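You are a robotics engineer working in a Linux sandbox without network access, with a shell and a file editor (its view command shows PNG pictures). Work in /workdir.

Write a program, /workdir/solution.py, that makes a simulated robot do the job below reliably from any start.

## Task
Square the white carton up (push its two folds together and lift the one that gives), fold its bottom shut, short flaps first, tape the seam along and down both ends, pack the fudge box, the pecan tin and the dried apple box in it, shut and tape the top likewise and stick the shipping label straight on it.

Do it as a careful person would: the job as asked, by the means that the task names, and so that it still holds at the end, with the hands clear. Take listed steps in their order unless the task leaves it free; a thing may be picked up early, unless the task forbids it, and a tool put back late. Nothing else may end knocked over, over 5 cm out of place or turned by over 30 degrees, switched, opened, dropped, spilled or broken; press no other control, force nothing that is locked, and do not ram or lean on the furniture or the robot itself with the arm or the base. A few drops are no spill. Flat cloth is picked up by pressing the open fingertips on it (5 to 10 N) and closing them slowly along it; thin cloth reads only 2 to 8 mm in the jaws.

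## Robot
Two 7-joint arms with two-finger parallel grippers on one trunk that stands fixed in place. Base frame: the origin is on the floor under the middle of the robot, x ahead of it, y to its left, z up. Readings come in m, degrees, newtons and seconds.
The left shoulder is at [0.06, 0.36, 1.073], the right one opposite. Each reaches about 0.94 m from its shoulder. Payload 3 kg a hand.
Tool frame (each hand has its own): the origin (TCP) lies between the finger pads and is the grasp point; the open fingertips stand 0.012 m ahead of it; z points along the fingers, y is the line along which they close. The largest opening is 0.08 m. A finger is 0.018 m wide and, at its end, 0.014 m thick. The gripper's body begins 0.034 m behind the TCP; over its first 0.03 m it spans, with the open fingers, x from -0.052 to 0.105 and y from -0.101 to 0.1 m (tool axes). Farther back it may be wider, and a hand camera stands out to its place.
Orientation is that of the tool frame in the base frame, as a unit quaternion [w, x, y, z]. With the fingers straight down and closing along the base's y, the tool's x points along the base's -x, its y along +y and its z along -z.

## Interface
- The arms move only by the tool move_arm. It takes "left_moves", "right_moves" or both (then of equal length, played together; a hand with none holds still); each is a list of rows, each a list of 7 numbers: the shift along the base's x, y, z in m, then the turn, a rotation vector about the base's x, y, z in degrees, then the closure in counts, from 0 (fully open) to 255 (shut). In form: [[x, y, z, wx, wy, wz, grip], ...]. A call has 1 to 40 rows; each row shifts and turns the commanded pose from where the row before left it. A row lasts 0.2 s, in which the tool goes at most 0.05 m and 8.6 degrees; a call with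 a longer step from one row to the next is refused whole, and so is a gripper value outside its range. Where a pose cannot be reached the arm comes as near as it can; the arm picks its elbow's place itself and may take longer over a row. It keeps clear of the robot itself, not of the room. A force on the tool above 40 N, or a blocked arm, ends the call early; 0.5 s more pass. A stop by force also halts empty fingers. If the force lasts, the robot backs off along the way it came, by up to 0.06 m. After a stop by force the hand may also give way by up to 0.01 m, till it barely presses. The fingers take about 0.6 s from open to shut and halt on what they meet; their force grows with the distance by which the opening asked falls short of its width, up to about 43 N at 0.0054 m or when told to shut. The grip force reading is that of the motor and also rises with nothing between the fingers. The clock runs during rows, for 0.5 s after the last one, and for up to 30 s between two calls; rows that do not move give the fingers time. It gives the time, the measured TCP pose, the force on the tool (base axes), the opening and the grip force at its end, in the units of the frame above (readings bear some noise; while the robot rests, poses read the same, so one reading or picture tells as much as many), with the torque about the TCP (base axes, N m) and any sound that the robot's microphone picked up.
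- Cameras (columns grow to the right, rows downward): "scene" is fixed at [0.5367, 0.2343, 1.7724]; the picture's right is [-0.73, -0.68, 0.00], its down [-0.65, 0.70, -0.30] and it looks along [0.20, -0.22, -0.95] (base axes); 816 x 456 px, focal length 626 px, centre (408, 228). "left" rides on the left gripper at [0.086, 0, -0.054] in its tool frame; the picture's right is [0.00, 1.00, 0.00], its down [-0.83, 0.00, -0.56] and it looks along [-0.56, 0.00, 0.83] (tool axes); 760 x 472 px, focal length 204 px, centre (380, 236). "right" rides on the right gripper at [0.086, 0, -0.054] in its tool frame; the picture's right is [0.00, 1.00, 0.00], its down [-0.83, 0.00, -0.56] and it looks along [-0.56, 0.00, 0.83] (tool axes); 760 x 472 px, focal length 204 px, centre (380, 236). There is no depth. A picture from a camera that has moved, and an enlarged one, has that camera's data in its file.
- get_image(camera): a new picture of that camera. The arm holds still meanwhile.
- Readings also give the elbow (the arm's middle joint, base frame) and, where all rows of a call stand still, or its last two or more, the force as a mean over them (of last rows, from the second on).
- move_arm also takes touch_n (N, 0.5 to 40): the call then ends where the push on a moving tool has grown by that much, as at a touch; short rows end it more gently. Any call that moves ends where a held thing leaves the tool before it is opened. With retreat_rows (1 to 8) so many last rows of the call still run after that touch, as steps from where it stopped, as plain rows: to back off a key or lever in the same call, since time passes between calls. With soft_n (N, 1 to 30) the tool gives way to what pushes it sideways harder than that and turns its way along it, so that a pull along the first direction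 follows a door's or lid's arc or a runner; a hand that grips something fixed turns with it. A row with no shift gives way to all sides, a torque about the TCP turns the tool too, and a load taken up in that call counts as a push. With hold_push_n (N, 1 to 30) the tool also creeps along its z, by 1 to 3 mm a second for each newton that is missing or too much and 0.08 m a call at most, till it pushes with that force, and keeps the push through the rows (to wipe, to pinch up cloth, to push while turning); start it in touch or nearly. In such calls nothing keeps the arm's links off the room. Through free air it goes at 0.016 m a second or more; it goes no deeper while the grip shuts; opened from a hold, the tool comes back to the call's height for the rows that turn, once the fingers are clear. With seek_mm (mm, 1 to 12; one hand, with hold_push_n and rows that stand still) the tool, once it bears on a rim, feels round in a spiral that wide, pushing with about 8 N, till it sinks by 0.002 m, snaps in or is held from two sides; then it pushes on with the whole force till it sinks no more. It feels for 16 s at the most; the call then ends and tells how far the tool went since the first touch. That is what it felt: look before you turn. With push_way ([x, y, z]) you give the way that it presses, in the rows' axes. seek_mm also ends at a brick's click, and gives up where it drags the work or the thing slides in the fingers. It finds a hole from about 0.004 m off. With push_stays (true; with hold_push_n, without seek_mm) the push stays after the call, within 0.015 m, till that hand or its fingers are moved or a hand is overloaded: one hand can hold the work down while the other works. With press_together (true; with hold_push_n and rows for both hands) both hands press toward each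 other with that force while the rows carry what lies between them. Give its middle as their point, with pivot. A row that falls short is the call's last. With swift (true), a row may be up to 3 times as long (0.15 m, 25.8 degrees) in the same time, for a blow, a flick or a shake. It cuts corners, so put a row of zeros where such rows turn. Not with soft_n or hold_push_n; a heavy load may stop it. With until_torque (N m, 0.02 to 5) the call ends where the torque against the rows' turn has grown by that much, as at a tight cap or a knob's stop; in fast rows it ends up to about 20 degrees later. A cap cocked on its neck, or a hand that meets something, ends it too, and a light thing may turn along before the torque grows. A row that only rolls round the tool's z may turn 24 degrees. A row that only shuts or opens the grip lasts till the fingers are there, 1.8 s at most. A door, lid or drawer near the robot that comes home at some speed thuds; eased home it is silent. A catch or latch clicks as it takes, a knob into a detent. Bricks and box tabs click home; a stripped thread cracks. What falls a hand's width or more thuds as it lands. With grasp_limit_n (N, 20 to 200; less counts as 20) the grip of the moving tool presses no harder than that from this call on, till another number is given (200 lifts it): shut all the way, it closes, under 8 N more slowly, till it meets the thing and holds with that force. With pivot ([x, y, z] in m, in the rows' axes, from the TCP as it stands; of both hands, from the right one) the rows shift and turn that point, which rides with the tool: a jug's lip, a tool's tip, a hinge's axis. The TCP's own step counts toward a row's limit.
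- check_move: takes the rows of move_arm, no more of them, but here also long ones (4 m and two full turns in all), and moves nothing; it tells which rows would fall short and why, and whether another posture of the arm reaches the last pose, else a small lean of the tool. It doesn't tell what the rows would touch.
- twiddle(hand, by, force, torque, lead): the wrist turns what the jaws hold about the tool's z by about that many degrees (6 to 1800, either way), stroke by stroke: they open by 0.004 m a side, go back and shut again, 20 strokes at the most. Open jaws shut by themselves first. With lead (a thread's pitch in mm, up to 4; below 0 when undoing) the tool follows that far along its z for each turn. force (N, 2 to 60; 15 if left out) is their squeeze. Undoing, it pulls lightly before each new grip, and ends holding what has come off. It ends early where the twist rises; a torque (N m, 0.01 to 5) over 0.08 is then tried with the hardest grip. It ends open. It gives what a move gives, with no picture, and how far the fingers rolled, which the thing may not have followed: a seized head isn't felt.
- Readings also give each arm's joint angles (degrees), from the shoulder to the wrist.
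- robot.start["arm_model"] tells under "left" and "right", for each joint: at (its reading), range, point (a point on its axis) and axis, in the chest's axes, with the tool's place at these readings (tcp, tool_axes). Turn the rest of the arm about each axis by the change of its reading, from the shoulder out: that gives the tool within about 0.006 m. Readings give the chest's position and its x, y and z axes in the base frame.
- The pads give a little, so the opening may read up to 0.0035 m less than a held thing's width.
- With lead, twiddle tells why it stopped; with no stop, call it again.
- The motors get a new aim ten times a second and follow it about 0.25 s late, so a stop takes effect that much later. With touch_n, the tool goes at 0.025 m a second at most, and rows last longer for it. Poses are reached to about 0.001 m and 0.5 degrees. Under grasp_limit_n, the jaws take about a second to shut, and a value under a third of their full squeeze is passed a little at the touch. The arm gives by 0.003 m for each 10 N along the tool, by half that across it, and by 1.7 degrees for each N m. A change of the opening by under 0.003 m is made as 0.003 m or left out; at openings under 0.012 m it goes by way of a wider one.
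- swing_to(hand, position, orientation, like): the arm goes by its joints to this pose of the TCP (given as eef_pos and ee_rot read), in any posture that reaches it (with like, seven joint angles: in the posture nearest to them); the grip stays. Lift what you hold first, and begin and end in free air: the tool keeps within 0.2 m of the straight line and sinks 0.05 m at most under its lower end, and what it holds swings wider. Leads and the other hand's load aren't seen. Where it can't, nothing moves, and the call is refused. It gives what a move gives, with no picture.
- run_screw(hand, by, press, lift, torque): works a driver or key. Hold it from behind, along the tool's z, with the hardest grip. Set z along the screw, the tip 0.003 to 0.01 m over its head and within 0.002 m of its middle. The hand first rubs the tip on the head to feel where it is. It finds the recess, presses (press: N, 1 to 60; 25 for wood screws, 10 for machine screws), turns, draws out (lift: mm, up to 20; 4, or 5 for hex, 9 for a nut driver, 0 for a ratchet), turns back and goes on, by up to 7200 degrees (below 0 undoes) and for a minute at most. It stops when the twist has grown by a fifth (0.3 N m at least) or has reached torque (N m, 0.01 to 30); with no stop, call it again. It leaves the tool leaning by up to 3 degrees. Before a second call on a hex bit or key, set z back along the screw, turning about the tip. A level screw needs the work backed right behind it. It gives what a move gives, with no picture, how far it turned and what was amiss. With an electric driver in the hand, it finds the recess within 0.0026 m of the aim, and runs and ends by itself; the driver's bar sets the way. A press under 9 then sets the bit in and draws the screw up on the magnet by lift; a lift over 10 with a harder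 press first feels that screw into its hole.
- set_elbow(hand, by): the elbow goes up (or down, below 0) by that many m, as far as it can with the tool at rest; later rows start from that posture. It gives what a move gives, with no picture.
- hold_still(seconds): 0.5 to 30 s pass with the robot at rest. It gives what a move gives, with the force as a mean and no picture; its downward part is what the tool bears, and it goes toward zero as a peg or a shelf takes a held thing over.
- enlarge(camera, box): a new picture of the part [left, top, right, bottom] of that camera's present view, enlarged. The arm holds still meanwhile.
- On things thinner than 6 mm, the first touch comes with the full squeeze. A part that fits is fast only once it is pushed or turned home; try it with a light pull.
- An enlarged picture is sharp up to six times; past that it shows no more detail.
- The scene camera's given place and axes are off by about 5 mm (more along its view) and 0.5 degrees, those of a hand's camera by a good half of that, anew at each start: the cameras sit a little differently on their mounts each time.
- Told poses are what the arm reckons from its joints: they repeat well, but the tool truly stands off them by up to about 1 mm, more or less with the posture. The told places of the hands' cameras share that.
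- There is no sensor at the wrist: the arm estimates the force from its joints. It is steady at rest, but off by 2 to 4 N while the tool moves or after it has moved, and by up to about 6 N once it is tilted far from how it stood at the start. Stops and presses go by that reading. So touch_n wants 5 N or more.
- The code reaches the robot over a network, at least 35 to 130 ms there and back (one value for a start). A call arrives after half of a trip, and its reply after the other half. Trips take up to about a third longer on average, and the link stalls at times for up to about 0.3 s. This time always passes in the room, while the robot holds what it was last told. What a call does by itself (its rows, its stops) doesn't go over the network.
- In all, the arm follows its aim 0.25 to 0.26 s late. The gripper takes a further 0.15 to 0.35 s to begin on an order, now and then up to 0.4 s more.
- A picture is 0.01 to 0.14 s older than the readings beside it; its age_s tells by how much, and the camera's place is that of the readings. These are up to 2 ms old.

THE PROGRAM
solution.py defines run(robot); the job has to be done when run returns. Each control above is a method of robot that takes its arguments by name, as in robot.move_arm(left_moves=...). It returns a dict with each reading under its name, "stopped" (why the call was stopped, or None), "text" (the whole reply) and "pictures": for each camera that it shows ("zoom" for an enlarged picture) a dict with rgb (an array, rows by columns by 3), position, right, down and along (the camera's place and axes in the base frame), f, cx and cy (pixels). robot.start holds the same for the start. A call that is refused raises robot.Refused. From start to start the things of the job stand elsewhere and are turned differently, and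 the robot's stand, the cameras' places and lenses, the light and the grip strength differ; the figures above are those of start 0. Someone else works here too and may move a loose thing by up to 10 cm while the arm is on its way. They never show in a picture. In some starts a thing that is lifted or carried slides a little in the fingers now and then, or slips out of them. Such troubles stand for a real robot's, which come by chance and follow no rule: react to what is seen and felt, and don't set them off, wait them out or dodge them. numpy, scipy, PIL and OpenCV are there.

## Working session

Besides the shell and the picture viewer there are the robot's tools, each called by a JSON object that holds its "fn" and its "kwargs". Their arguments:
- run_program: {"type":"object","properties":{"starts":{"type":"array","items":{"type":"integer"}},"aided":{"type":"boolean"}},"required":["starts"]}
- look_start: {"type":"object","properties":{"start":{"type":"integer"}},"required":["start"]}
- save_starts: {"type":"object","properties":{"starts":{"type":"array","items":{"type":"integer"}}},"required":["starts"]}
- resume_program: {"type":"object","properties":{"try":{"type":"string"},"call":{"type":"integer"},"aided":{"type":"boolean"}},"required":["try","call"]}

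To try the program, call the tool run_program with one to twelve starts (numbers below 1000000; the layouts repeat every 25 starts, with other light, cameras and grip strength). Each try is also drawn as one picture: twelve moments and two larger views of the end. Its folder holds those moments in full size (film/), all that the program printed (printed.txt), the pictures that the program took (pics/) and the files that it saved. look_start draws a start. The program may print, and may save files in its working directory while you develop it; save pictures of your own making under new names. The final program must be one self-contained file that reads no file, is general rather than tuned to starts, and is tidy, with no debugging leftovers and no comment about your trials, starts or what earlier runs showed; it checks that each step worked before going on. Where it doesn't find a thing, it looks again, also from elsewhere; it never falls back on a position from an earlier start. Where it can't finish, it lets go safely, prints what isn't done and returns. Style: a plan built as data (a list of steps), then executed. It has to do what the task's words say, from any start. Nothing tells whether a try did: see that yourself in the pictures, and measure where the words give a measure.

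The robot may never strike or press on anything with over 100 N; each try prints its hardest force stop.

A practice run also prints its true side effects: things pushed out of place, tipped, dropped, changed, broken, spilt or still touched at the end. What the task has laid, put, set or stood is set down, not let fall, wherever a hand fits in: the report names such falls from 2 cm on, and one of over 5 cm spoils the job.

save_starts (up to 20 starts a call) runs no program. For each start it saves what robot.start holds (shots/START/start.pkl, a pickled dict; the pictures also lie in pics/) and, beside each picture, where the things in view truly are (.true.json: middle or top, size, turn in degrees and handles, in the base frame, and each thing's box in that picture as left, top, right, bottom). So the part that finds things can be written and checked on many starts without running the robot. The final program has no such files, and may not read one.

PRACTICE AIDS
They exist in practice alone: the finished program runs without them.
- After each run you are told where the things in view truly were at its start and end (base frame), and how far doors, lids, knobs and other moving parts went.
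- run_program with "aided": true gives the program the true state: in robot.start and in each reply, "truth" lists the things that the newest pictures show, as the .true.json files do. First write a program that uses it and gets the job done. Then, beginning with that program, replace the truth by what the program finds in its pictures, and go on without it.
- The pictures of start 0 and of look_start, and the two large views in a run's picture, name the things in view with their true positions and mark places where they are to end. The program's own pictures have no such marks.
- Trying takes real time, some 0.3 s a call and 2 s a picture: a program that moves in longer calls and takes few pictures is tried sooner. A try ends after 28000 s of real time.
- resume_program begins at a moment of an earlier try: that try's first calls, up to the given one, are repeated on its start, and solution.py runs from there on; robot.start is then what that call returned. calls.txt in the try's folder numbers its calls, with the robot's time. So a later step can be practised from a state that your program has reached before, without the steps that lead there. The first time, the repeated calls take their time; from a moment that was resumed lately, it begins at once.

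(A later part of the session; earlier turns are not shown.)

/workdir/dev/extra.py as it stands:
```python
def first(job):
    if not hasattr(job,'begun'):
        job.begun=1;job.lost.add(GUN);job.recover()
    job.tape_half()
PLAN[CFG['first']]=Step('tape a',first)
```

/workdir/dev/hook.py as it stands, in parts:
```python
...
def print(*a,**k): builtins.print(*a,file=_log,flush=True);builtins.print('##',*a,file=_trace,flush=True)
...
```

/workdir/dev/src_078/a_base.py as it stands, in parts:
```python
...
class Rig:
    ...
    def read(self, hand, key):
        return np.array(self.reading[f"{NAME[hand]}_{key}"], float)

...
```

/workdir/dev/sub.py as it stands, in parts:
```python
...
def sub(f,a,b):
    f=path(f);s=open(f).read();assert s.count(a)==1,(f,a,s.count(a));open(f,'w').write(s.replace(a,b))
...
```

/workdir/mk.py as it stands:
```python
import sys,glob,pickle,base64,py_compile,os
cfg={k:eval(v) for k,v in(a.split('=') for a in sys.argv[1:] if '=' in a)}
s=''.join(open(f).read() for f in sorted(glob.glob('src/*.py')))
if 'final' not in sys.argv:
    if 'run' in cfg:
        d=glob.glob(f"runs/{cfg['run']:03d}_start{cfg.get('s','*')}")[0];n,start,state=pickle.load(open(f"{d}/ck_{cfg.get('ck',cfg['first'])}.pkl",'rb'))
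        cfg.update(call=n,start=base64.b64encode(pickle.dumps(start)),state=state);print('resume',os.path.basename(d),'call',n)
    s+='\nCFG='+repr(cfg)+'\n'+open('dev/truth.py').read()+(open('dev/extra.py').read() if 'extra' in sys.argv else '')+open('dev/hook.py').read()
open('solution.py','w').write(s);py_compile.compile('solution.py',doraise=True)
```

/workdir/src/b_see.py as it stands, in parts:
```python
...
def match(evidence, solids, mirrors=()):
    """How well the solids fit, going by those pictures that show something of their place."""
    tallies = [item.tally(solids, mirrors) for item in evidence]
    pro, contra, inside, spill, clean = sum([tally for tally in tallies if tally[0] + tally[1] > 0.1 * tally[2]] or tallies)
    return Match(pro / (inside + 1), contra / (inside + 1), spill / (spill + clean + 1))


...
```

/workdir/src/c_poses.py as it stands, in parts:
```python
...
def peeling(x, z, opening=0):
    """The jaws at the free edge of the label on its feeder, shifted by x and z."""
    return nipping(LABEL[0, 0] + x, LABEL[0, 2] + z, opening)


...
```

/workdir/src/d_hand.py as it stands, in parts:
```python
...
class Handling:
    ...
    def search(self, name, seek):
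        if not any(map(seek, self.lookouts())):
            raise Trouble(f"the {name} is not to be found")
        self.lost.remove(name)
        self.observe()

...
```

```bash
cd /workdir && ./tr.sh 79_187 567 596 150 | grep -v "go_home\|let_go" | cut -c1-150; sed -n '/def lay_label/,$p' src/e_job.py
```

```text
568 1112s travel<lay_label |r p[710 -175 235] w80.0 F[-2 -2 -2] q[43 22 -27 115 -68 25 16] 
##     see 569 label feeder [1 3 1]  
570 1116s lay_label |r p[736 -182 81] w24.3 F[-2 -2 -2] q[43 46 -31 103 -80 13 37] 
571 1117s lay_label |r p[758 -192 81] w24.3 F[-2 -2 -2] q[40 48 -30 99 -77 13 32] 
572 1118s lay_label |r p[757 -191 88] w12.5 F[-10 -1 -1] q[39 47 -30 100 -77 13 31] 
573 1119s lay_label |r p[762 -193 100] w0.3 F[-2 -1 -1] q[39 46 -30 100 -76 14 30] 
##    ! 573 1119s lay_label |r p[762 -193 100] w0.3 F[-2 -1 -1] q[39 46 -30 100 -76 14 30] stopped in row 2 (right hand): the force on the tool passed
##    TROUBLE 573 Trouble('a move was stopped (stopped in row 2 (right hand): the force on the tool passed its limit at 40 N (the readings are from af
## Could not lay the label on the lid: a move was stopped (stopped in row 2 (right hand): the force on the tool passed its limit at 40 N (the readings
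##     carton 581 [ 0.702  0.11  -3.321] [93 90 90 90 90]  err [-0 1 1 -1 -1 -0 0 0] [0.65 0.01 0.02] 
## 21 lay the label on the lid @581 1130s
582 1138s travel<lay_label |r p[716 -174 235] w80.0 F[-3 -1 -1] q[48 24 -34 114 -65 21 13] 
##     see 583 label feeder [0 3 0]  
584 1141s lay_label |r p[736 -183 80] w23.8 F[-2 -2 -2] q[48 49 -38 104 -74 9 34] 
585 1143s lay_label |r p[756 -192 80] w23.8 F[-1 -2 -2] q[45 50 -36 100 -71 9 30] 
586 1144s lay_label |r p[758 -193 88] w11.8 F[-2 -2 -3] q[44 49 -36 100 -70 10 28] 
587 1146s lay_label |r p[763 -195 99] w0.3 F[-1 -4 1] q[44 48 -36 100 -70 10 27] 
588 1146s lay_label |r p[763 -195 99] w0.3 F[-1 -4 1] q[44 48 -36 100 -70 10 27] 
589 1150s lay_label |r p[716 -173 233] w0.3 F[-2 -2 -2] q[48 24 -33 114 -65 22 13] 
591 1154s lay_label |r p[672 77 262] w0.3 F[-1 -0 1] q[-24 60 68 100 -6 24 -157] 
592 1155s lay_label |r p[672 77 262] w0.3 F[-1 -1 1] q[-24 60 68 100 -6 24 -157] 
593 1156s lay_label |r p[672 77 264] w0.3 F[-1 -1 1] q[-24 59 69 100 -6 24 -156] 
594 1162s lay_label |r p[671 48 131] w0.3 F[-0 2 2] q[-25 72 63 101 -11 17 -164] 
595 1164s lay_label |l p[676 135 138] w40.0 F[1 -1 -1] q[-22 39 39 108 28 38 74] 
596 1166s lay_label |l p[675 135 121] w40.0 F[-3 -0 12] q[-21 41 38 108 28 36 73] 

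    def lay_label(self):
        """Peel the label off the feeder, roll it onto the lid, and pin it there while the fingers come off its glue."""
        rig, scene = self.rig, self.scene
        if self.labelled():
            return
        feeder, place, hover = scene.things[FEEDER].place, scene.carton.place, peeling(-0.04, 0.16)
        nip = [peeling(-0.018, 0.007, 0.024), peeling(0.005, 0.007, 0.024), peeling(0.007, 0.014, 0.012), peeling(0.01, 0.023)]
        lift = [peeling(x, z) for x, z in ((0.006, 0.035), (-0.006, 0.06), (-0.03, 0.1))]
        way = [Place(*feeder.toward(place, 0.4)[:2], 40).pose(nipping(-0.04, 0.26, pitch=58)), place.pose(sticking(-0.035, 0.16))]
        roll = [sticking(y, z) for y, z in ((-0.035, 0.082), (-0.05, 0.065), (-0.06, 0.046), (-0.065, 0.028))]
        self.travel(feeder, {RIGHT: hover.jaws(OPEN)}, then={RIGHT: nip + lift})
        feeder = self.sight(FEEDER, RIGHT).place
        rig.move(feeder, {RIGHT: nip[:1]}, 0.025)
        for pose in nip[1:]:
            rig.move(feeder, {RIGHT: [pose]}, 0.005, grasp_limit_n=200)
        rig.grip([RIGHT], 0)
        rig.move(feeder, {RIGHT: lift + [hover]}, 0.012)
        if scene.look(RIGHT)[0].shows(WHITE, feeder.point(lattice(((0, 0.05), (-0.03, 0.03), LABEL[:2, 2]), 0.005))).mean() > 0.4:
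            raise Trouble("the label has stayed on the feeder")
        rig.fly(BASE, {RIGHT: way}, {RIGHT: [place.pose(pose) for pose in roll]}, direct=True)
        rig.move(place, {RIGHT: roll}, 0.005)
        rig.fly(place, {LEFT: [dabbing(0.06, 0.1), dabbing(0.022, 0.02)]})
        rig.move(place, {LEFT: [dabbing(0.022, -0.002)]}, 0.003)
        rig.grip([RIGHT], 0.012)
        rig.move(place, {RIGHT: [sticking(-0.095, 0.028, 0.012)]}, 0.003)
        rig.move(place, {RIGHT: [sticking(-0.19, 0.11, 0.012)], LEFT: [dabbing(0.022, 0.03)]}, 0.03)
        self.observe()
        if not self.labelled():
            raise Trouble("the label does not lie straight on the lid")

    def press_label(self):
        rig, place = self.rig, self.scene.carton.place
        rig.fly(place, {LEFT: [dabbing(0.06, 0.1), dabbing(0.032, 0.02)]})
        for opening, ys in ((0.04, sweep(0.032, -0.063, 0.02)), (0.012, sweep(-0.054, 0.022, 0.04))):
            rig.move(place, {LEFT: [dabbing(y, z, opening) for y in ys for z in (0.009, 0.004, 0.001, -0.002, -0.002, 0.009)]})
        rig.shift(LEFT, 0.03 * Z)
        self.observe()
        if not self.labelled():
            raise Trouble("the label has not stuck")
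```

```bash
cd /workdir && python3 - <<'E'
import re,glob
rows=[]
for f in sorted(glob.glob('runs/0[67][0-9]_start*/trace.txt')):
    if int(f[5:8])<64: continue
    L=open(f).read().split('\n')
    for i,l in enumerate(L):
        m=re.search(r'see \d+ label feeder \[(.*?)\]',l)
        if m and i>30:
            F=[re.search(r'\|r p.*?w([\d.]+) F\[(.*?)\]',x) for x in L[i+1:i+6] if not x.startswith('##')]
            fs=[list(map(float,x.group(2).split())) for x in F if x]
            d=[max(abs(a-b) for a,b in zip(g,fs[0])) for g in fs[1:]]
            tr=[x for x in L[i+1:i+32] if 'TROUBLE' in x]
            rows.append((float(m.group(1).split()[0]),f[6:-10].replace('_start','_'),max(d) if d else -1,tr[0][14:70] if tr else ''))
from itertools import groupby
for k,g in groupby(sorted(rows),key=lambda r:r[0]):
    g=list(g);print(k,len(g),[(r[1],r[2],r[3]) for r in g if r[2]>4 or r[3]])
E
```

```text
-4.0 1 []
-3.0 4 []
-2.0 21 [('64_17', 5.0, ''), ('73_155', 5.0, ''), ('73_157', 5.0, ''), ('79_199', 5.0, '')]
-1.0 29 [('67_102', 5.0, ''), ('69_128', 8.0, ''), ('73_151', 7.0, ''), ('73_159', 7.0, ''), ('76_171', 6.0, ''), ('78_176', 5.0, ''), ('78_180', 5.0, '')]
-0.0 16 [('73_162', 7.0, ''), ('76_170', 8.0, ''), ('79_189', 6.0, ''), ('79_193', 5.0, '')]
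1.0 2 [('79_187', 8.0, "573 Trouble('a move was stopped (stopped in row 2 (right")]
```

```bash
cd /workdir && cat runs/07[89]_start*/trace.txt | grep -v "^##" | awk '$3=="sw"{print $4}' | sed 's/:[0-9]*//g' | sort | uniq -c | sort -rn | head -8; python3 - <<'E'
import re,glob,collections
tot=collections.Counter()
for f in sorted(glob.glob('runs/07[3689]_start*/trace.txt')):
    L=open(f).read().split('\n');out=[];t0=None
    for l in L:
        m=re.match(r'##    ! (\d+) (\d+)s \w+ (\S+) \|(\w) p\[(.*?)\].*in row (\d+).*left the tool',l)
        if m: out.append(m.group(4)+':'+re.sub(r':\d+','',m.group(3)).split('<')[-1][:4]+m.group(5).split()[2])
    tot[len(out)]+=1
    if out: print(f[6:-10].replace('_start','_'),' '.join(out))
print(tot)
E
```

```text
    160 go_home<observe
     94 roll_tape<tape_half
     59 spin
     57 travel<approach
     41 spread_short_flaps
     36 travel<drag
     34 go_home<clear_table
     31 travel<square_up
73_155 l:roll95
73_157 l:pack82
76_164 r:pack238 r:pack60
76_165 l:roll86 l:roll180
76_166 l:set_161 l:tape400
76_170 l:set_60 l:pack180 l:set_55
76_171 l:set_82 l:set_78 r:pack249 l:roll147 l:roll144
76_172 l:roll103 r:pack60 r:pack206
76_173 l:set_100 l:roll94
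76_174 l:roll142 l:roll232
78_175 l:set_61
78_176 r:pack230
78_178 l:roll94 l:set_219 r:set_76 l:set_88
78_179 r:pack169 r:pack220
78_180 r:set_159 r:pack207
78_183 r:set_103
78_184 l:roll88
79_187 l:set_168 l:roll93 l:set_80
79_190 r:set_76 l:roll139
79_191 r:set_79 l:set_81 r:pack168
79_193 r:pack250 r:pack250 l:roll86
79_195 r:tran55 l:set_193
Counter({0: 26, 2: 9, 1: 6, 3: 5, 5: 1, 4: 1})
```

```bash
cd /workdir && python3 - <<'E'
exec(open('dev/sub.py').read())
sub('e','peeling(0.005, 0.007, 0.024), peeling(0.007, 0.014, 0.012), peeling(0.01, 0.023)]','peeling(0.004, 0.007, 0.024), peeling(0.006, 0.014, 0.012), peeling(0.009, 0.023)]')
E
sed -n '1,/def roll_tape/p' src/e_job.py
```

```text
# ---------------------------------------------------------------- the job

class Job(Handling):
    """The steps of the job. Each raises Trouble unless it has worked, and can then be begun again."""

    def survey(self):
        scene = self.scene
        for views in self.lookouts():
            scene.chart_table(views)
            if not scene.carton:
                scene.seek_flat_carton(views)
            missing = [name for name in KINDS if name not in scene.things and not scene.seek(name, views)]
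            if scene.carton and not missing:
                scene.chart_clutter(views)
                self.station = self.choose_station()
                return
        raise Trouble("not found: " + ", ".join(missing or [CARTON]))

    def choose_station(self):
        """The place to work on the carton: well on the table, clear of fixed things and within reach."""
        scene = self.scene
        spots = GRID[(GRID[..., 0] > 0.54) & (GRID[..., 0] < 0.82) & (abs(GRID[..., 1] - 0.15) < 0.25)][::3]
        fixed, fringe = (scene.heights([*LOOSE, CARTON], margin) for margin in (0.01, 0.025))
        loose = [scene.heights_of(name) for name in LOOSE]
        needed = ceiling(np.vstack([scene.things[GUN].roof(), hand_points(scene.things[GUN].pose(GUN_GRASP)),
                                    hand_points(scene.things[FEEDER].pose(peeling(-0.02, 0.007, 0.024)))]))
        stretch = np.linalg.norm(spots[:, :2] - self.rig.arms[RIGHT].shoulder[:2], axis=1)
        farthest, choices = pinching(LEFT, scene.carton._replace(shear=90, rim=ON_BOTTOM), -35, 0, 72), []
        for yaw in range(-10, 6, 5):
            room, lid = (spots[:, None] + points @ rot(Z, yaw).T for points in (WORK_ROOM, LID))
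            feet = spots[:, None] + block((-0.095, 0.095), (-END, END), [0]) @ rot(Z, yaw).T
            cost = 60 * np.maximum(0, stretch - 0.79) + 15 * abs(spots[:, 0] - 0.67) + 10 * abs(spots[:, 1] - 0.13) + 0.03 * abs(yaw)
            cost += 500 * np.maximum(0, 0.015 - self.rig.arms[LEFT].slack(farthest.turned(rot(Z, yaw)).moved(spots)))
            cost += 500 * cells(depth(~scene.table), feet).max(axis=1)
            cost += 20 * np.maximum(0, 0.16 - cells(depth(scene.table), spots + rot(Z, yaw) @ UNDER_GUN))
            cost += (3 * (cells(fixed, room) > room[..., 2]) + 0.15 * (cells(fringe, room) > room[..., 2])).sum(axis=1)
            cost += sum((cells(chart, room) > room[..., 2]).any(axis=1) for chart in loose) + 4 * pokes(lid, needed)
            choices.append((cost.min(), Place(*spots[cost.argmin(), :2], yaw)))
        return min(choices)[1]

    # -------- squaring and turning the carton

    def squaring_place(self):
        """The best place to square the carton at, and the room that it takes there and on the way there."""
        scene, start = self.scene, self.scene.carton.place
        stages = [squaring(2, 0, 0.022), squaring(40, 0.14), squaring(90, 0.14)]
        sheet = lattice(((-0.127, 0.127), (-FOLD, FOLD), (0, 0)), 0.015)
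        needs = [sheet] + [hand_points(pose) for stage in stages for pose in stage.values()]
        if start.yaw < -90:
            needs += [sheet @ rot(Z, turn) for turn in range(15, 180, 15)]
        needs = np.vstack(needs)
        needs = needs[needs[:, 2] < 0.08]
        charts = [(40, scene.heights(but=[*LOOSE, CARTON]))] + [(2, scene.heights_of(name)) for name in LOOSE]
        offside = depth(depth(scene.table) < 0.03)

        def room(place):
            way = [start.toward(place._replace(yaw=start.yaw), part).point(sheet) for part in (0.5, 1)]
            return np.vstack([place.point(needs), *way])

        def cost(place):
            points = room(place)
            slack = min(self.rig.arms[side].slack(place.pose(stage[side])) for stage in stages for side in HANDS)
            cramp = self.rig.arms[LEFT].slack(place.shifted(0, -0.06).pose(lifting(ON_FLAPS, 0, 0).backed(0.05))) - 0.43
            hits = [weight * min(1, (cells(chart, points) > points[:, 2]).sum() / weight) for weight, chart in charts]
            return (sum(hits) + 300 * max(0, 0.015 - slack) + 15 * max(0, 0.68 - place.x) + (place != start) + 5 * place.distance(start)
                    + 200 * max(0, cramp) + 300 * cells(offside, place.point(block([-0.05], (-0.18, FOLD), [0]))).max())

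        shifts = [(x, y) for x in sweep(-0.1, 0.1, 0.02) for y in sweep(-0.1, 0.14, 0.02)]
        yaws = {wrap(start.yaw, 180), self.station.yaw}
        best = min([start] + [Place(start.x + x, start.y + y, yaw) for x, y in shifts for yaw in yaws],
                   key=lambda place: cost(place) + 100 * (place.yaw < -90))
        return best, room(best)

    def drag(self, goal):
        """Press on the flat carton and slide it to the goal."""
        rig, carton = self.rig, self.scene.carton
        start = carton.place
        path = [start.pose(DRAGGING)] + [goal._replace(yaw=yaw).pose(DRAGGING) for yaw in sweep(start.yaw, goal.yaw, 4)]
        self.outcomes = [carton.at(start.toward(goal, part)) for part in (0.4, 0.7, 1)]
        self.travel(BASE, {LEFT: path[0].moved(0.025 * Z)}, 0.14, {LEFT: path})
        rig.move(start, {LEFT: [DRAGGING]}, 0.004)
        rig.move(BASE, {LEFT: path}, 0.01)
        rig.shift(LEFT, 0.03 * Z, 0.01)
        self.observe(*self.outcomes[1:])

    def clear_table(self):
        """Move aside what would be in the way of the work, and the carton to where both its folds are free."""
        self.go_home(*HANDS)
        for _ in range(4):
            goal, room = self.squaring_place()
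            for name in (TIN, APPLE, FUDGE, GUN):
                self.make_handy(name, np.vstack([room, self.station.point(WORK_ROOM)]))
            carton = self.scene.carton
            if (goal.distance(carton) < 0.01 and abs(goal.yaw - carton.yaw) < 4) or carton.shear > 15:
                return
            self.drag(goal)
        raise Trouble("the carton does not slide to where there is room")

    def square_up(self):
        """Push the folds together, lift the right one, and fold a short flap in to keep the carton square."""
        rig, carton = self.rig, self.scene.carton
        if carton.shear > SQUARE:
            return
        shear = carton.shear if carton.shear > 15 else 2
        place = carton.place.shifted(0, WIDTH / 2 * (cos(shear) - 1))
        slide = float(np.clip(WIDTH / 2 - place.local(self.station.point((0, 0, 0)))[1], 0.08, 0.14))
        squared, ready = place.shifted(0, WIDTH / 2 - slide), squaring(shear, 0, 0.022)
        stages = both(lambda side: [squaring(angle, slide)[side] for angle in [shear, *RISE[RISE[:, 0] > shear + 3, 0]]])
        reach_in = [tip_at(vec(0, 0.14, 0.06), lean(LEFT, 60), PAD, 0.03), locking(0, 0.03), locking(0, 0.004)]
        fold_in = [locking(angle) for angle in sweep(0, 110, 5)]
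        then = {**stages, LEFT: stages[LEFT] + [pose.moved((WIDTH / 2 - slide) * Y) for pose in reach_in + fold_in]}
        self.outcomes = [carton.at(squared, shear=angle) for angle in (40, 85)]
        self.travel(place, both(lambda side: ready[side].moved(0.02 * Z)), 0.14, then, direct=True)
        rig.move(place, both(lambda side: [ready[side]]), 0.005)
        rig.move(place, both(lambda side: stages[side][:3]), 0.003)
        rig.move(place, both(lambda side: stages[side][2:]), 0.007, 3.5)
        rig.grip([RIGHT], 0.07)
        rig.shift(RIGHT, -0.009 * Z, 0.002)
        rig.move(squared, {LEFT: reach_in}, 0.02)
        rig.move(squared, {LEFT: fold_in}, 0.007)
        rig.move(squared, {LEFT: [locking(angle) for angle in sweep(105, 30, 15)] + [locking(30, 0.04)]}, 0.02)
        rig.move(squared, {RIGHT: [tip_at(vec(0, -0.125, 0.175), lean(RIGHT, 20), PAD, 0.07)]}, 0.01)
        if self.observe(carton.at(squared, shear=85, left=50)).shear < SQUARE:
            raise Trouble("the carton has not stayed square")

    def stand_up(self):
        """Take the carton by a long flap and stand it at the station, mouth up."""
        rig, carton = self.rig, self.scene.carton
        if carton.lying:
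            rim, place = carton.rim, carton.place
            ready = place.pose(lifting(rim, 0, 0.05))
            path = [place.toward(self.station, angle / 90).pose(lifting(rim, angle, 0, 0.004 + 0.004 * sin(2 * angle))) for angle in sweep(0, 90, 5)]
            self.outcomes = [carton.at(place.toward(self.station, part), lying=part < 0.5) for part in (0.4, 0.6, 1)]
            self.travel(BASE, {LEFT: ready.backed(0.05)}, 0.24, {LEFT: path}, direct=True)
            rig.move(BASE, {LEFT: [ready]}, 0.02)
            self.pinch(LEFT)
            rig.move(BASE, {LEFT: path}, 0.02, 6)
            rig.grip([LEFT], 0.03)
            rig.move(BASE, {LEFT: [rig.aim[LEFT].backed(0.06)]})
            if self.observe(*self.outcomes[::2]).lying:
                raise Trouble("the carton has not stood up")
        self.centre()

    def lay_down(self):
        """Clasp the carton between both hands and lay it on its side, its open end toward the left shoulder."""
        rig, scene = self.rig, self.scene
        if scene.carton.lying:
            return
        ready, chart = both(lambda side: clasping(side, 0, -0.012)), scene.heights(but=[CARTON], margin=0.025)
        if not all(clears(scene.carton.place.pose(pose), chart) for pose in ready.values()):
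            self.slide(self.station)
        place, goal = scene.carton.place, self.station._replace(yaw=min(self.station.yaw, -2))
        self.outcomes = [Carton(*goal, 180 - scene.carton.shear, 0, 0, 0, 0, ON_BOTTOM, True)]
        rig.fly(place, both(lambda side: [clasping(side, 0, -0.02, 0.05), ready[side]]))
        rig.move(place, both(lambda side: [clasping(side, 0, 0.007)]), 0.004)
        rig.move(BASE, both(lambda side: [place.toward(goal, angle / 90).pose(clasping(side, angle, 0.007, 0.008))
                                          for angle in sweep(0, 90, 6)]), 0.014, 6.5)
        rig.move(goal, both(lambda side: [clasping(side, 90, 0.007, 0.001), clasping(side, 90, -0.003, 0.001)]), 0.004)
        rig.move(goal, both(lambda side: [clasping(side, 90, -0.02), clasping(side, 90, -0.03, 0.1)]), 0.03)
        if not self.observe().lying:
            raise Trouble("the carton has not turned over")

    def spin(self):
        """Turn the shut carton by quarter turns till its taped end has come to the right."""
        rig, scene = self.rig, self.scene
        for _ in range(6):
            scene.carton = scene.carton._replace(yaw=self.station.yaw + (scene.carton.yaw - self.station.yaw + 15) % 180 - 15)
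            if scene.carton.yaw < self.station.yaw + 25:
                if self.taped(RIGHT):
                    return
                self.centre()
            carton, turned = scene.carton, scene.carton.yaw - self.station.yaw
            wall, half, offset = (0, SIDE, 0.085) if turned < 75 else (90, END, 0.042)
            place, at, first = carton.place._replace(yaw=self.station.yaw), partial(nudging, carton.rim, half, offset), turned - wall
            self.outcomes = [carton._replace(yaw=place.yaw + wall + angle) for angle in (45, 90)]
            rig.fly(place, {side: [at(side, first, 0.015, 0.06)] for side in HANDS})
            rig.move(place, {side: [at(side, first, 0.015)] for side in HANDS}, 0.02)
            if max(rig.give(side)[2] for side in HANDS) > 0.008:
                raise Trouble("a finger has come down on the carton")
            rig.move(place, {side: [at(side, angle) for angle in sweep(first, 90, 5)] for side in HANDS}, 0.012)
            rig.move(place, {side: [at(side, 90, 0.012), at(side, 90, 0.015, 0.06)] for side in HANDS}, 0.02)
            self.observe(self.outcomes[1])
        raise Trouble("the carton has not turned round")

    # -------- flaps

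    def fold_short_flaps(self):
        """Fold both short flaps in and leave the left hand holding them down."""
        rig, carton = self.rig, self.scene.carton
        if max(carton.near, carton.far) > 25 and min(carton.left, carton.right) > 45:
            return
        place, rim = carton.place, carton.rim
        start = {LEFT: carton.left, RIGHT: carton.right}
        ready = both(lambda side: pushing_in(side, rim, start[side], 0.008 if start[side] < -20 else 0.014))
        rig.fly(place, both(lambda side: [ready[side].moved((0, side * 0.035, 0.08))]))
        rig.move(place, both(lambda side: [ready[side].moved((0, side * 0.035, 0.008)), ready[side]]), 0.03)
        together = abs(start[LEFT] - start[RIGHT]) < 30
        for sides in [HANDS] if together else [[side] for side in sorted(HANDS, key=start.get, reverse=True)]:
            count = len(sweep(start[sides[0]], 103, 8))
            rig.move(place, {side: [pushing_in(side, rim, angle) for angle in np.linspace(start[side], 103, count)]
                             + [pushing_in(side, rim, 103, -0.006)] for side in sides}, 0.008)
        rig.move(place, {LEFT: [pushing_in(LEFT, rim, angle, 0.004) for angle in (90, 60)]
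                         + [tip_at(vec(0, 0.13, rim + 0.09), lean(LEFT, 60), PAD, 0.05)]}, 0.02)
        place = self.observe(carton._replace(left=58, right=105), hands=[LEFT]).place
        rig.fly(place, {LEFT: [bridging(rim, 0.07, 0.11), bridging(rim, 0.02, 0.06)]})
        rig.move(place, {LEFT: [bridging(rim, 0.016, 0.04), bridging(rim, 0.004, 0.015), bridging(rim, 0, -0.004)]}, 0.008)
        rig.move(place, {RIGHT: [pushing_in(RIGHT, rim, 90, 0.01), tip_at(vec(-0.02, -0.15, rim + 0.045), lean(RIGHT, 70), PAD, 0.05)]}, 0.02)
        if self.observe(self.scene.carton._replace(left=90, right=90), hands=[RIGHT]).right < 68:
            raise Trouble("the short flaps are not down")
        self.scene.carton = self.scene.carton._replace(far=carton.far)

    def fold_long_flaps(self):
        """Crease both long flaps in over the short ones, which then stay under them."""
        rig, carton = self.rig, self.scene.carton
        place, rim, tilt = carton.place, carton.rim, 85

        def seize(side, angle):
            rig.fly(place, {side: [pinching(side, carton, angle, 0.05, tilt, 0.06).moved(0.04 * Z),
                                   pinching(side, carton, angle, 0.05, tilt, 0.04)]},
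                    {side: [pinching(side, carton, later, 0, tilt) for later in (angle, 40, 75)]}, direct=True)
            rig.move(place, {side: [pinching(side, carton, angle, 0.05, tilt)]}, 0.02)
            self.pinch(side)

        def bend(sides, first, last, step=5):
            rig.move(place, {side: [pinching(side, carton, angle, 0, tilt) for angle in sweep(first, last, step)] for side in sides}, 0.015)

        def release(side):
            rig.grip([side], 0.03)
            rig.move(place, {side: [pinching(side, carton, 45, 0.03, tilt, 0.045)]}, 0.02)

        seize(RIGHT, carton.near)
        bend([RIGHT], carton.near, 40)
        rig.move(BASE, {LEFT: [rig.aim[LEFT].backed(0.11).jaws(0.05)]}, 0.03)
        bend([RIGHT], 40, 74)
        rig.fly(place, {LEFT: [tip_at(vec(0.05, 0.17, carton.rim + 0.13), lean(LEFT, 60), PAD, 0.05)]})
        seize(LEFT, carton.far)
        bend([LEFT], carton.far, 75)
        bend(HANDS, 70, 50, 8)
        release(RIGHT)
        rig.fly(place, {RIGHT: [holding(rim, 0.1, OPEN, 0.06), holding(rim, 0.07, OPEN).moved(-0.007 * X)]})
        rig.move(place, {RIGHT: [holding(rim, 0.05, OPEN).moved(-0.007 * X), holding(rim, 0.036, OPEN)]}, 0.005)
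        release(LEFT)
        rig.move(place, {RIGHT: [holding(rim, 0.03, OPEN), holding(rim, 0.012, 0.05), holding(rim, 0, 0.03)]}, 0.004)
        rig.move(place, {RIGHT: [holding(rim, 0.08, 0.05)]}, 0.012)
        carton = self.observe(carton._replace(near=47, far=45))
        if min(carton.near, carton.far) < 30:
            raise Trouble("the long flaps have not stayed folded")

    def spread_short_flaps(self):
        """Crease the short flaps outward so that a hand fits in."""
        rig, carton = self.rig, self.scene.carton
        place, rim, first = carton.place, carton.rim, min(0, -carton.left, -carton.right)
        rig.fly(place, both(lambda side: [pushing_out(side, rim, first, 0.015).moved(0.05 * Z)]))
        rig.move(place, both(lambda side: [pushing_out(side, rim, first, 0.012)]), 0.02)
        rig.move(place, both(lambda side: [pushing_out(side, rim, angle) for angle in sweep(first, 120, 6)]), 0.008)
        rig.move(place, both(lambda side: [pushing_out(side, rim, angle) for angle in sweep(105, 60, 15)]
                             + [pushing_out(side, rim, 50, 0.05)]), 0.02)
        if not self.observe(carton._replace(left=-64, right=-64)).spread:
            raise Trouble("the short flaps have not stayed open")

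    def spread_long_flaps(self):
        rig, carton = self.rig, self.scene.carton
        place, start = carton.place, {LEFT: carton.far, RIGHT: carton.near}
        reachable = [angle for angle in range(-60, -35, 5) if rig.arms[LEFT].slack(place.pose(pinching(LEFT, carton, angle, 0, 72))) > 0.02]
        peak = {LEFT: min(reachable, default=-35), RIGHT: -72}

        def clear(side, angle, opening, *shifts):
            return [pinching(side, carton, angle, opening, 72, out).moved(lift * Z) for out, lift in shifts]

        bends = both(lambda side: [pinching(side, carton, angle, 0, 72)
                                   for angle in np.r_[np.linspace(start[side], peak[side], 14), peak[side] * sweep(0.85, 0.5, 0.12)]])
        rig.fly(place, both(lambda side: clear(side, start[side], 0.04, (0.04, 0.07))), bends, direct=True)
        rig.move(place, both(lambda side: clear(side, start[side], 0.04, (0.03, 0.03), (0, 0))), 0.02)
        self.pinch(*HANDS)
        rig.move(place, bends, 0.015)
        rig.grip(HANDS, 0.03)
        rig.move(place, both(lambda side: clear(side, peak[side] / 2, 0.03, (0.04, 0.01), (0.06, 0.1))), 0.02)
        carton = self.observe(carton._replace(near=peak[RIGHT] / 2, far=peak[LEFT] / 2))
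        if carton.near > -20 or carton.far > -5:
            raise Trouble("the long flaps have not stayed open")

    # -------- taping

    def taped(self, side):
        """Whether the last look showed tape on that half of the seam and down that end of the carton."""
        carton = self.scene.carton
        strips = [block((-0.01, 0.01), side * sweep(0.01, 0.1, 0.01), [carton.rim + 0.002]),
                  block((-0.008, 0, 0.008), [side * END], carton.rim - sweep(0.012, 0.036, 0.006))]
        return all(self.views[side].shows((*TAPE, RED), carton.place.point(strip)).mean() > 0.7 for strip in strips)

    def hold_shut(self):
        """Bring both long flaps down with the right hand and press the carton onto the table."""
        rig, carton = self.rig, self.scene.carton
        place, rim, ajar = carton.place, carton.rim, min(carton.near, carton.far) < 75
        rig.fly(place, {RIGHT: [holding(rim, 0.1, OPEN, 0.04), holding(rim, 0.07, OPEN)]})
        if ajar:
            rig.move(place, {RIGHT: [holding(rim, 0.03, OPEN), holding(rim, 0.012, 0.05)]}, 0.005)
            place = self.observe(carton._replace(near=78, far=78), hands=[LEFT]).place
        rig.move(place, {RIGHT: [holding(rim, 0.01, 0.03)]}, 0.004 if ajar else 0.02)
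        rig.move(place, {RIGHT: [holding(rim, -0.003, 0.03)]}, 0.003)
        if ajar and rig.give(RIGHT)[2] > 0.0085:
            raise Trouble("the long flaps have caught on each other")
        rig.shift(RIGHT, float(np.clip(rig.give(RIGHT)[2] - 0.0105, -0.01, 0.005)) * Z, 0.003)
        self.observe(self.scene.carton._replace(near=90, far=90, left=90, right=90), hands=[LEFT])

    def feel(self, place, poses, direction, force):
        """Step the gun through the poses till the push on it has grown by the force or pries the jaws; give that pose's index."""
        rig, direction, pushes, shut = self.rig, rot(Z, place.yaw) @ direction, [], self.rig.opening(LEFT)
        for index, pose in enumerate(poses):
            rig.move(place, {LEFT: [pose] * 3}, 0.003)
            pushes.append(rig.force(LEFT) @ direction)
            if pushes[-1] > np.mean(sorted(pushes)[:2]) + force or rig.opening(LEFT) > shut + 0.0006:
                return index
        return -1

    def roll_tape(self):
```

```bash
cd /workdir && cp -r src dev/src_082 && python3 mk.py truth=0 tol=15 fmax=32 cap=2400 zoom=0
```

```text
(no output)
```

{"fn": "run_program", "kwargs": {"starts": [222,220,215,201,212,216,224,213,205,218,203,206], "aided": true}}

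```text
start 222: the program ran to its end; ended at 1257 s after 627 calls; force stops 0; side effects: none; picture: runs/082_start222/film.png
truly, at the start (base frame, m): fudge box middle [0.623, -0.069, 0.758], turned 161.0 degrees; white carton inside top [0.637, 0.293, 0.818], turned -74.0 degrees; pecan tin middle [0.63, -0.171, 0.771], turned 110.0 degrees; dried apple box middle [0.793, -0.2, 0.76], turned 81.0 degrees; shipping label middle [0.79, -0.022, 0.815], turned -91.0 degrees; white carton left bottom flap middle [0.589, 0.315, 0.748], turned to 0.0 degrees (shut 90.0, open 0.0); white carton left wall middle [0.671, 0.339, 0.748], turned to 2.0 degrees (shut 90.0, open 0.0); white carton front bottom flap middle [0.595, 0.281, 0.742], turned to 0.0 degrees (shut 90.0, open 0.0); white carton left top flap middle [0.752, 0.363, 0.748], turned to 0.0 degrees (shut 90.0, open 0.0); white carton front top flap middle [0.766, 0.33, 0.742], turned to 0.0 degrees (shut 90.0, open 0.0); label feeder middle [0.816, -0.022, 0.777], turned -91.0 degrees; white carton back bottom flap middle [0.637, 0.137, 0.751], turned to 0.0 degrees (shut 90.0, open 0.0); white carton back wall middle [0.722, 0.161, 0.751], turned to 178.0 degrees (shut 90.0, open 0.0); blue tape gun middle [0.732, 0.653, 0.769], turned -13.0 degrees; white carton right bottom flap middle [0.65, 0.104, 0.744], turned to -0.0 degrees (shut 90.0, open 0.0); white carton back top flap middle [0.807, 0.186, 0.751], turned to 0.0 degrees (shut 90.0, open 0.0)
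truly, at the end (base frame, m): white carton middle [0.712, 0.177, 0.792], turned -99.0 degrees; shipping label middle [0.607, 0.173, 0.845], turned -9.0 degrees; white carton right top flap middle [0.623, 0.113, 0.839], turned to 89.9 degrees (shut 90.0, open 0.0); white carton right wall middle [0.619, 0.075, 0.792], turned to 87.4 degrees (shut 90.0, open 0.0); white carton left wall middle [0.652, 0.296, 0.792], turned to 87.4 degrees (shut 90.0, open 0.0); white carton back top flap middle [0.597, 0.188, 0.843], turned to 90.2 degrees (shut 90.0, open 0.0); white carton front top flap middle [0.674, 0.183, 0.843], turned to 90.2 degrees (shut 90.0, open 0.0); white carton back wall middle [0.559, 0.194, 0.792], turned to 92.6 degrees (shut 90.0, open 0.0); blue tape gun middle [0.735, 0.653, 0.769], turned -13.0 degrees; white carton back bottom flap middle [0.597, 0.188, 0.742], turned to 90.0 degrees (shut 90.0, open 0.0); label feeder middle [0.816, -0.022, 0.777], turned -91.0 degrees; white carton front bottom flap middle [0.674, 0.183, 0.742], turned to 90.0 degrees (shut 90.0, open 0.0); leaflet middle [1.026, 0.315, 0.873], turned -74.0 degrees
truly, parts that move: white carton left bottom flap turns from 90 (shut) to 0 (open) degrees: 0 at the start, 0 to 108.9 on the way, 89.7 at the end; white carton left wall turns from 90 (shut) to 0 (open) degrees: 2 at the start, 2 to 93 on the way, 87.4 at the end; white carton front bottom flap turns from 90 (shut) to 0 (open) degrees: 0 at the start, -3.9 to 90.3 on the way, 90 at the end; white carton left top flap turns from 90 (shut) to 0 (open) degrees: 0 at the start, -126.5 to 101 on the way, 89.9 at the end; white carton front top flap turns from 90 (shut) to 0 (open) degrees: 0 at the start, -36.3 to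 90.3 on the way, 90.2 at the end; white carton back bottom flap turns from 90 (shut) to 0 (open) degrees: 0 at the start, -3.1 to 90.3 on the way, 90 at the end; white carton back wall turns from 90 (shut) to 0 (open) degrees: 178 at the start, 87 to 178 on the way, 92.6 at the end; white carton right bottom flap turns from 90 (shut) to 0 (open) degrees: -0 at the start, -0 to 106.5 on the way, 89.7 at the end

start 220: the program ran to its end; ended at 1223 s after 599 calls; force stops 0; side effects: none; picture: runs/082_start220/film.png
truly, at the start (base frame, m): white carton middle [0.659, 0.304, 0.742], turned 111.0 degrees; fudge box middle [0.625, 0.081, 0.758], turned 106.0 degrees; white carton inside top [0.701, 0.32, 0.818], turned 111.0 degrees; pecan tin middle [0.804, -0.048, 0.771], turned 113.0 degrees; dried apple box middle [0.689, -0.113, 0.76], turned 78.0 degrees; shipping label middle [0.749, 0.098, 0.815], turned -101.0 degrees; white carton back top flap middle [0.522, 0.411, 0.751], turned to 0.0 degrees (shut 90.0, open 0.0); white carton back wall middle [0.605, 0.444, 0.751], turned to 178.0 degrees (shut 90.0, open 0.0); white carton front top flap middle [0.577, 0.272, 0.742], turned to 0.0 degrees (shut 90.0, open 0.0); white carton left top flap middle [0.593, 0.24, 0.748], turned to 0.0 degrees (shut 90.0, open 0.0); white carton back bottom flap middle [0.688, 0.476, 0.751], turned to 0.0 degrees (shut 90.0, open 0.0); white carton left wall middle [0.672, 0.271, 0.748], turned to 2.0 degrees (shut 90.0, open 0.0); white carton front bottom flap middle [0.742, 0.336, 0.742], turned to 0.0 degrees (shut 90.0, open 0.0); white carton left bottom flap middle [0.751, 0.302, 0.748], turned to 0.0 degrees (shut 90.0, open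 0.0); label feeder middle [0.774, 0.093, 0.777], turned -101.0 degrees
truly, at the end (base frame, m): white carton middle [0.67, 0.342, 0.792], turned -98.0 degrees; shipping label middle [0.564, 0.338, 0.845], turned -9.0 degrees; white carton right top flap middle [0.582, 0.276, 0.839], turned to 89.9 degrees (shut 90.0, open 0.0); white carton left top flap middle [0.605, 0.422, 0.839], turned to 89.9 degrees (shut 90.0, open 0.0); white carton right wall middle [0.578, 0.238, 0.792], turned to 87.4 degrees (shut 90.0, open 0.0); white carton left wall middle [0.608, 0.46, 0.792], turned to 87.4 degrees (shut 90.0, open 0.0); blue tape gun middle [0.748, 0.596, 0.769], turned -18.0 degrees; white carton back top flap middle [0.554, 0.351, 0.843], turned to 90.2 degrees (shut 90.0, open 0.0); white carton front top flap middle [0.632, 0.347, 0.843], turned to 90.2 degrees (shut 90.0, open 0.0); white carton back wall middle [0.517, 0.356, 0.792], turned to 92.6 degrees (shut 90.0, open 0.0); label feeder middle [0.774, 0.093, 0.777], turned -101.0 degrees; white carton front bottom flap middle [0.632, 0.347, 0.742], turned to 90.0 degrees (shut 90.0, open 0.0)
truly, parts that move: white carton back top flap turns from 90 (shut) to 0 (open) degrees: 0 at the start, -17.4 to 90.3 on the way, 90.2 at the end; white carton back wall turns from 90 (shut) to 0 (open) degrees: 178 at the start, 85 to 178 on the way, 92.6 at the end; white carton front top flap turns from 90 (shut) to 0 (open) degrees: 0 at the start, -36.1 to 90.3 on the way, 90.2 at the end; white carton left top flap turns from 90 (shut) to 0 (open) degrees: 0 at the start, -126.2 to 100.9 on the way, 89.9 at the end; white carton back bottom flap turns from 90 (shut) to 0 (open) degrees: 0 at the start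, -1.1 to 90.3 on the way, 90 at the end; white carton left wall turns from 90 (shut) to 0 (open) degrees: 2 at the start, 2 to 95 on the way, 87.4 at the end; white carton front bottom flap turns from 90 (shut) to 0 (open) degrees: 0 at the start, -3.1 to 90.3 on the way, 90 at the end; white carton left bottom flap turns from 90 (shut) to 0 (open) degrees: 0 at the start, 0 to 109.8 on the way, 89.7 at the end

start 215: the program ran to its end; ended at 1216 s after 617 calls; force stops 0; side effects: none; picture: runs/082_start215/film.png
truly, at the start (base frame, m): fudge box middle [0.62, -0.094, 0.758], turned 163.0 degrees; white carton inside top [0.601, 0.25, 0.818], turned -91.0 degrees; pecan tin middle [0.784, -0.069, 0.771], turned -39.0 degrees; dried apple box middle [0.604, -0.257, 0.76], turned 79.0 degrees; shipping label middle [0.754, -0.209, 0.815], turned -73.0 degrees; white carton left wall middle [0.647, 0.285, 0.748], turned to 2.0 degrees (shut 90.0, open 0.0); white carton left bottom flap middle [0.562, 0.286, 0.748], turned to 0.0 degrees (shut 90.0, open 0.0); white carton front bottom flap middle [0.557, 0.251, 0.742], turned to 0.0 degrees (shut 90.0, open 0.0); white carton left top flap middle [0.731, 0.284, 0.748], turned to 0.0 degrees (shut 90.0, open 0.0); white carton front top flap middle [0.735, 0.249, 0.742], turned to 0.0 degrees (shut 90.0, open 0.0); white carton back wall middle [0.644, 0.1, 0.751], turned to 178.0 degrees (shut 90.0, open 0.0); white carton back bottom flap middle [0.555, 0.101, 0.751], turned to 0.0 degrees (shut 90.0, open 0.0); white carton back top flap middle [0.733, 0.099, 0.751], turned to 0.0 degrees (shut 90.0, open 0.0); white carton right wall middle [0.643, 0.065, 0.744], turned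 to 2.0 degrees (shut 90.0, open 0.0); white carton right bottom flap middle [0.559, 0.066, 0.744], turned to -0.0 degrees (shut 90.0, open 0.0); label feeder middle [0.778, -0.201, 0.777], turned -73.0 degrees
truly, at the end (base frame, m): white carton middle [0.726, 0.153, 0.792], turned -97.0 degrees; shipping label middle [0.621, 0.146, 0.845], turned -6.0 degrees; white carton right top flap middle [0.64, 0.086, 0.839], turned to 89.9 degrees (shut 90.0, open 0.0); white carton left top flap middle [0.66, 0.232, 0.839], turned to 89.9 degrees (shut 90.0, open 0.0); white carton right wall middle [0.637, 0.048, 0.792], turned to 87.4 degrees (shut 90.0, open 0.0); white carton left wall middle [0.663, 0.27, 0.792], turned to 87.4 degrees (shut 90.0, open 0.0); blue tape gun middle [0.813, 0.464, 0.769], turned -14.0 degrees; white carton back top flap middle [0.611, 0.16, 0.843], turned to 90.2 degrees (shut 90.0, open 0.0); white carton front top flap middle [0.689, 0.158, 0.843], turned to 90.2 degrees (shut 90.0, open 0.0); white carton back wall middle [0.573, 0.165, 0.792], turned to 92.6 degrees (shut 90.0, open 0.0); label feeder middle [0.778, -0.201, 0.777], turned -73.0 degrees; white carton back bottom flap middle [0.611, 0.16, 0.742], turned to 90.0 degrees (shut 90.0, open 0.0); white carton front bottom flap middle [0.689, 0.158, 0.742], turned to 90.0 degrees (shut 90.0, open 0.0)
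truly, parts that move: white carton left wall turns from 90 (shut) to 0 (open) degrees: 2 at the start, 2 to 94 on the way, 87.4 at the end; white carton left bottom flap turns from 90 (shut) to 0 (open) degrees: 0 at the start, 0 to 107.8 on the way, 89.7 at the end; white carton front bottom flap turns from 90 (shut) to 0 (open) degrees: 0 at the start, -3.4 to 90.3 on the way, 90 at the end; white carton left top flap turns from 90 (shut) to 0 (open) degrees: 0 at the start, -126.7 to 101.3 on the way, 89.9 at the end; white carton front top flap turns from 90 (shut) to 0 (open) degrees: 0 at the start, -36 to 90.3 on the way, 90.2 at the end; white carton back wall turns from 90 (shut) to 0 (open) degrees: 178 at the start, 86 to 178 on the way, 92.6 at the end; white carton back bottom flap turns from 90 (shut) to 0 (open) degrees: 0 at the start, -3.3 to 90.3 on the way, 90 at the end; white carton back top flap turns from 90 (shut) to 0 (open) degrees: 0 at the start, -17.1 to 90.3 on the way, 90.2 at the end

start 201: the program ran to its end; ended at 1060 s after 538 calls; force stops 0; side effects: none; picture: runs/082_start201/film.png
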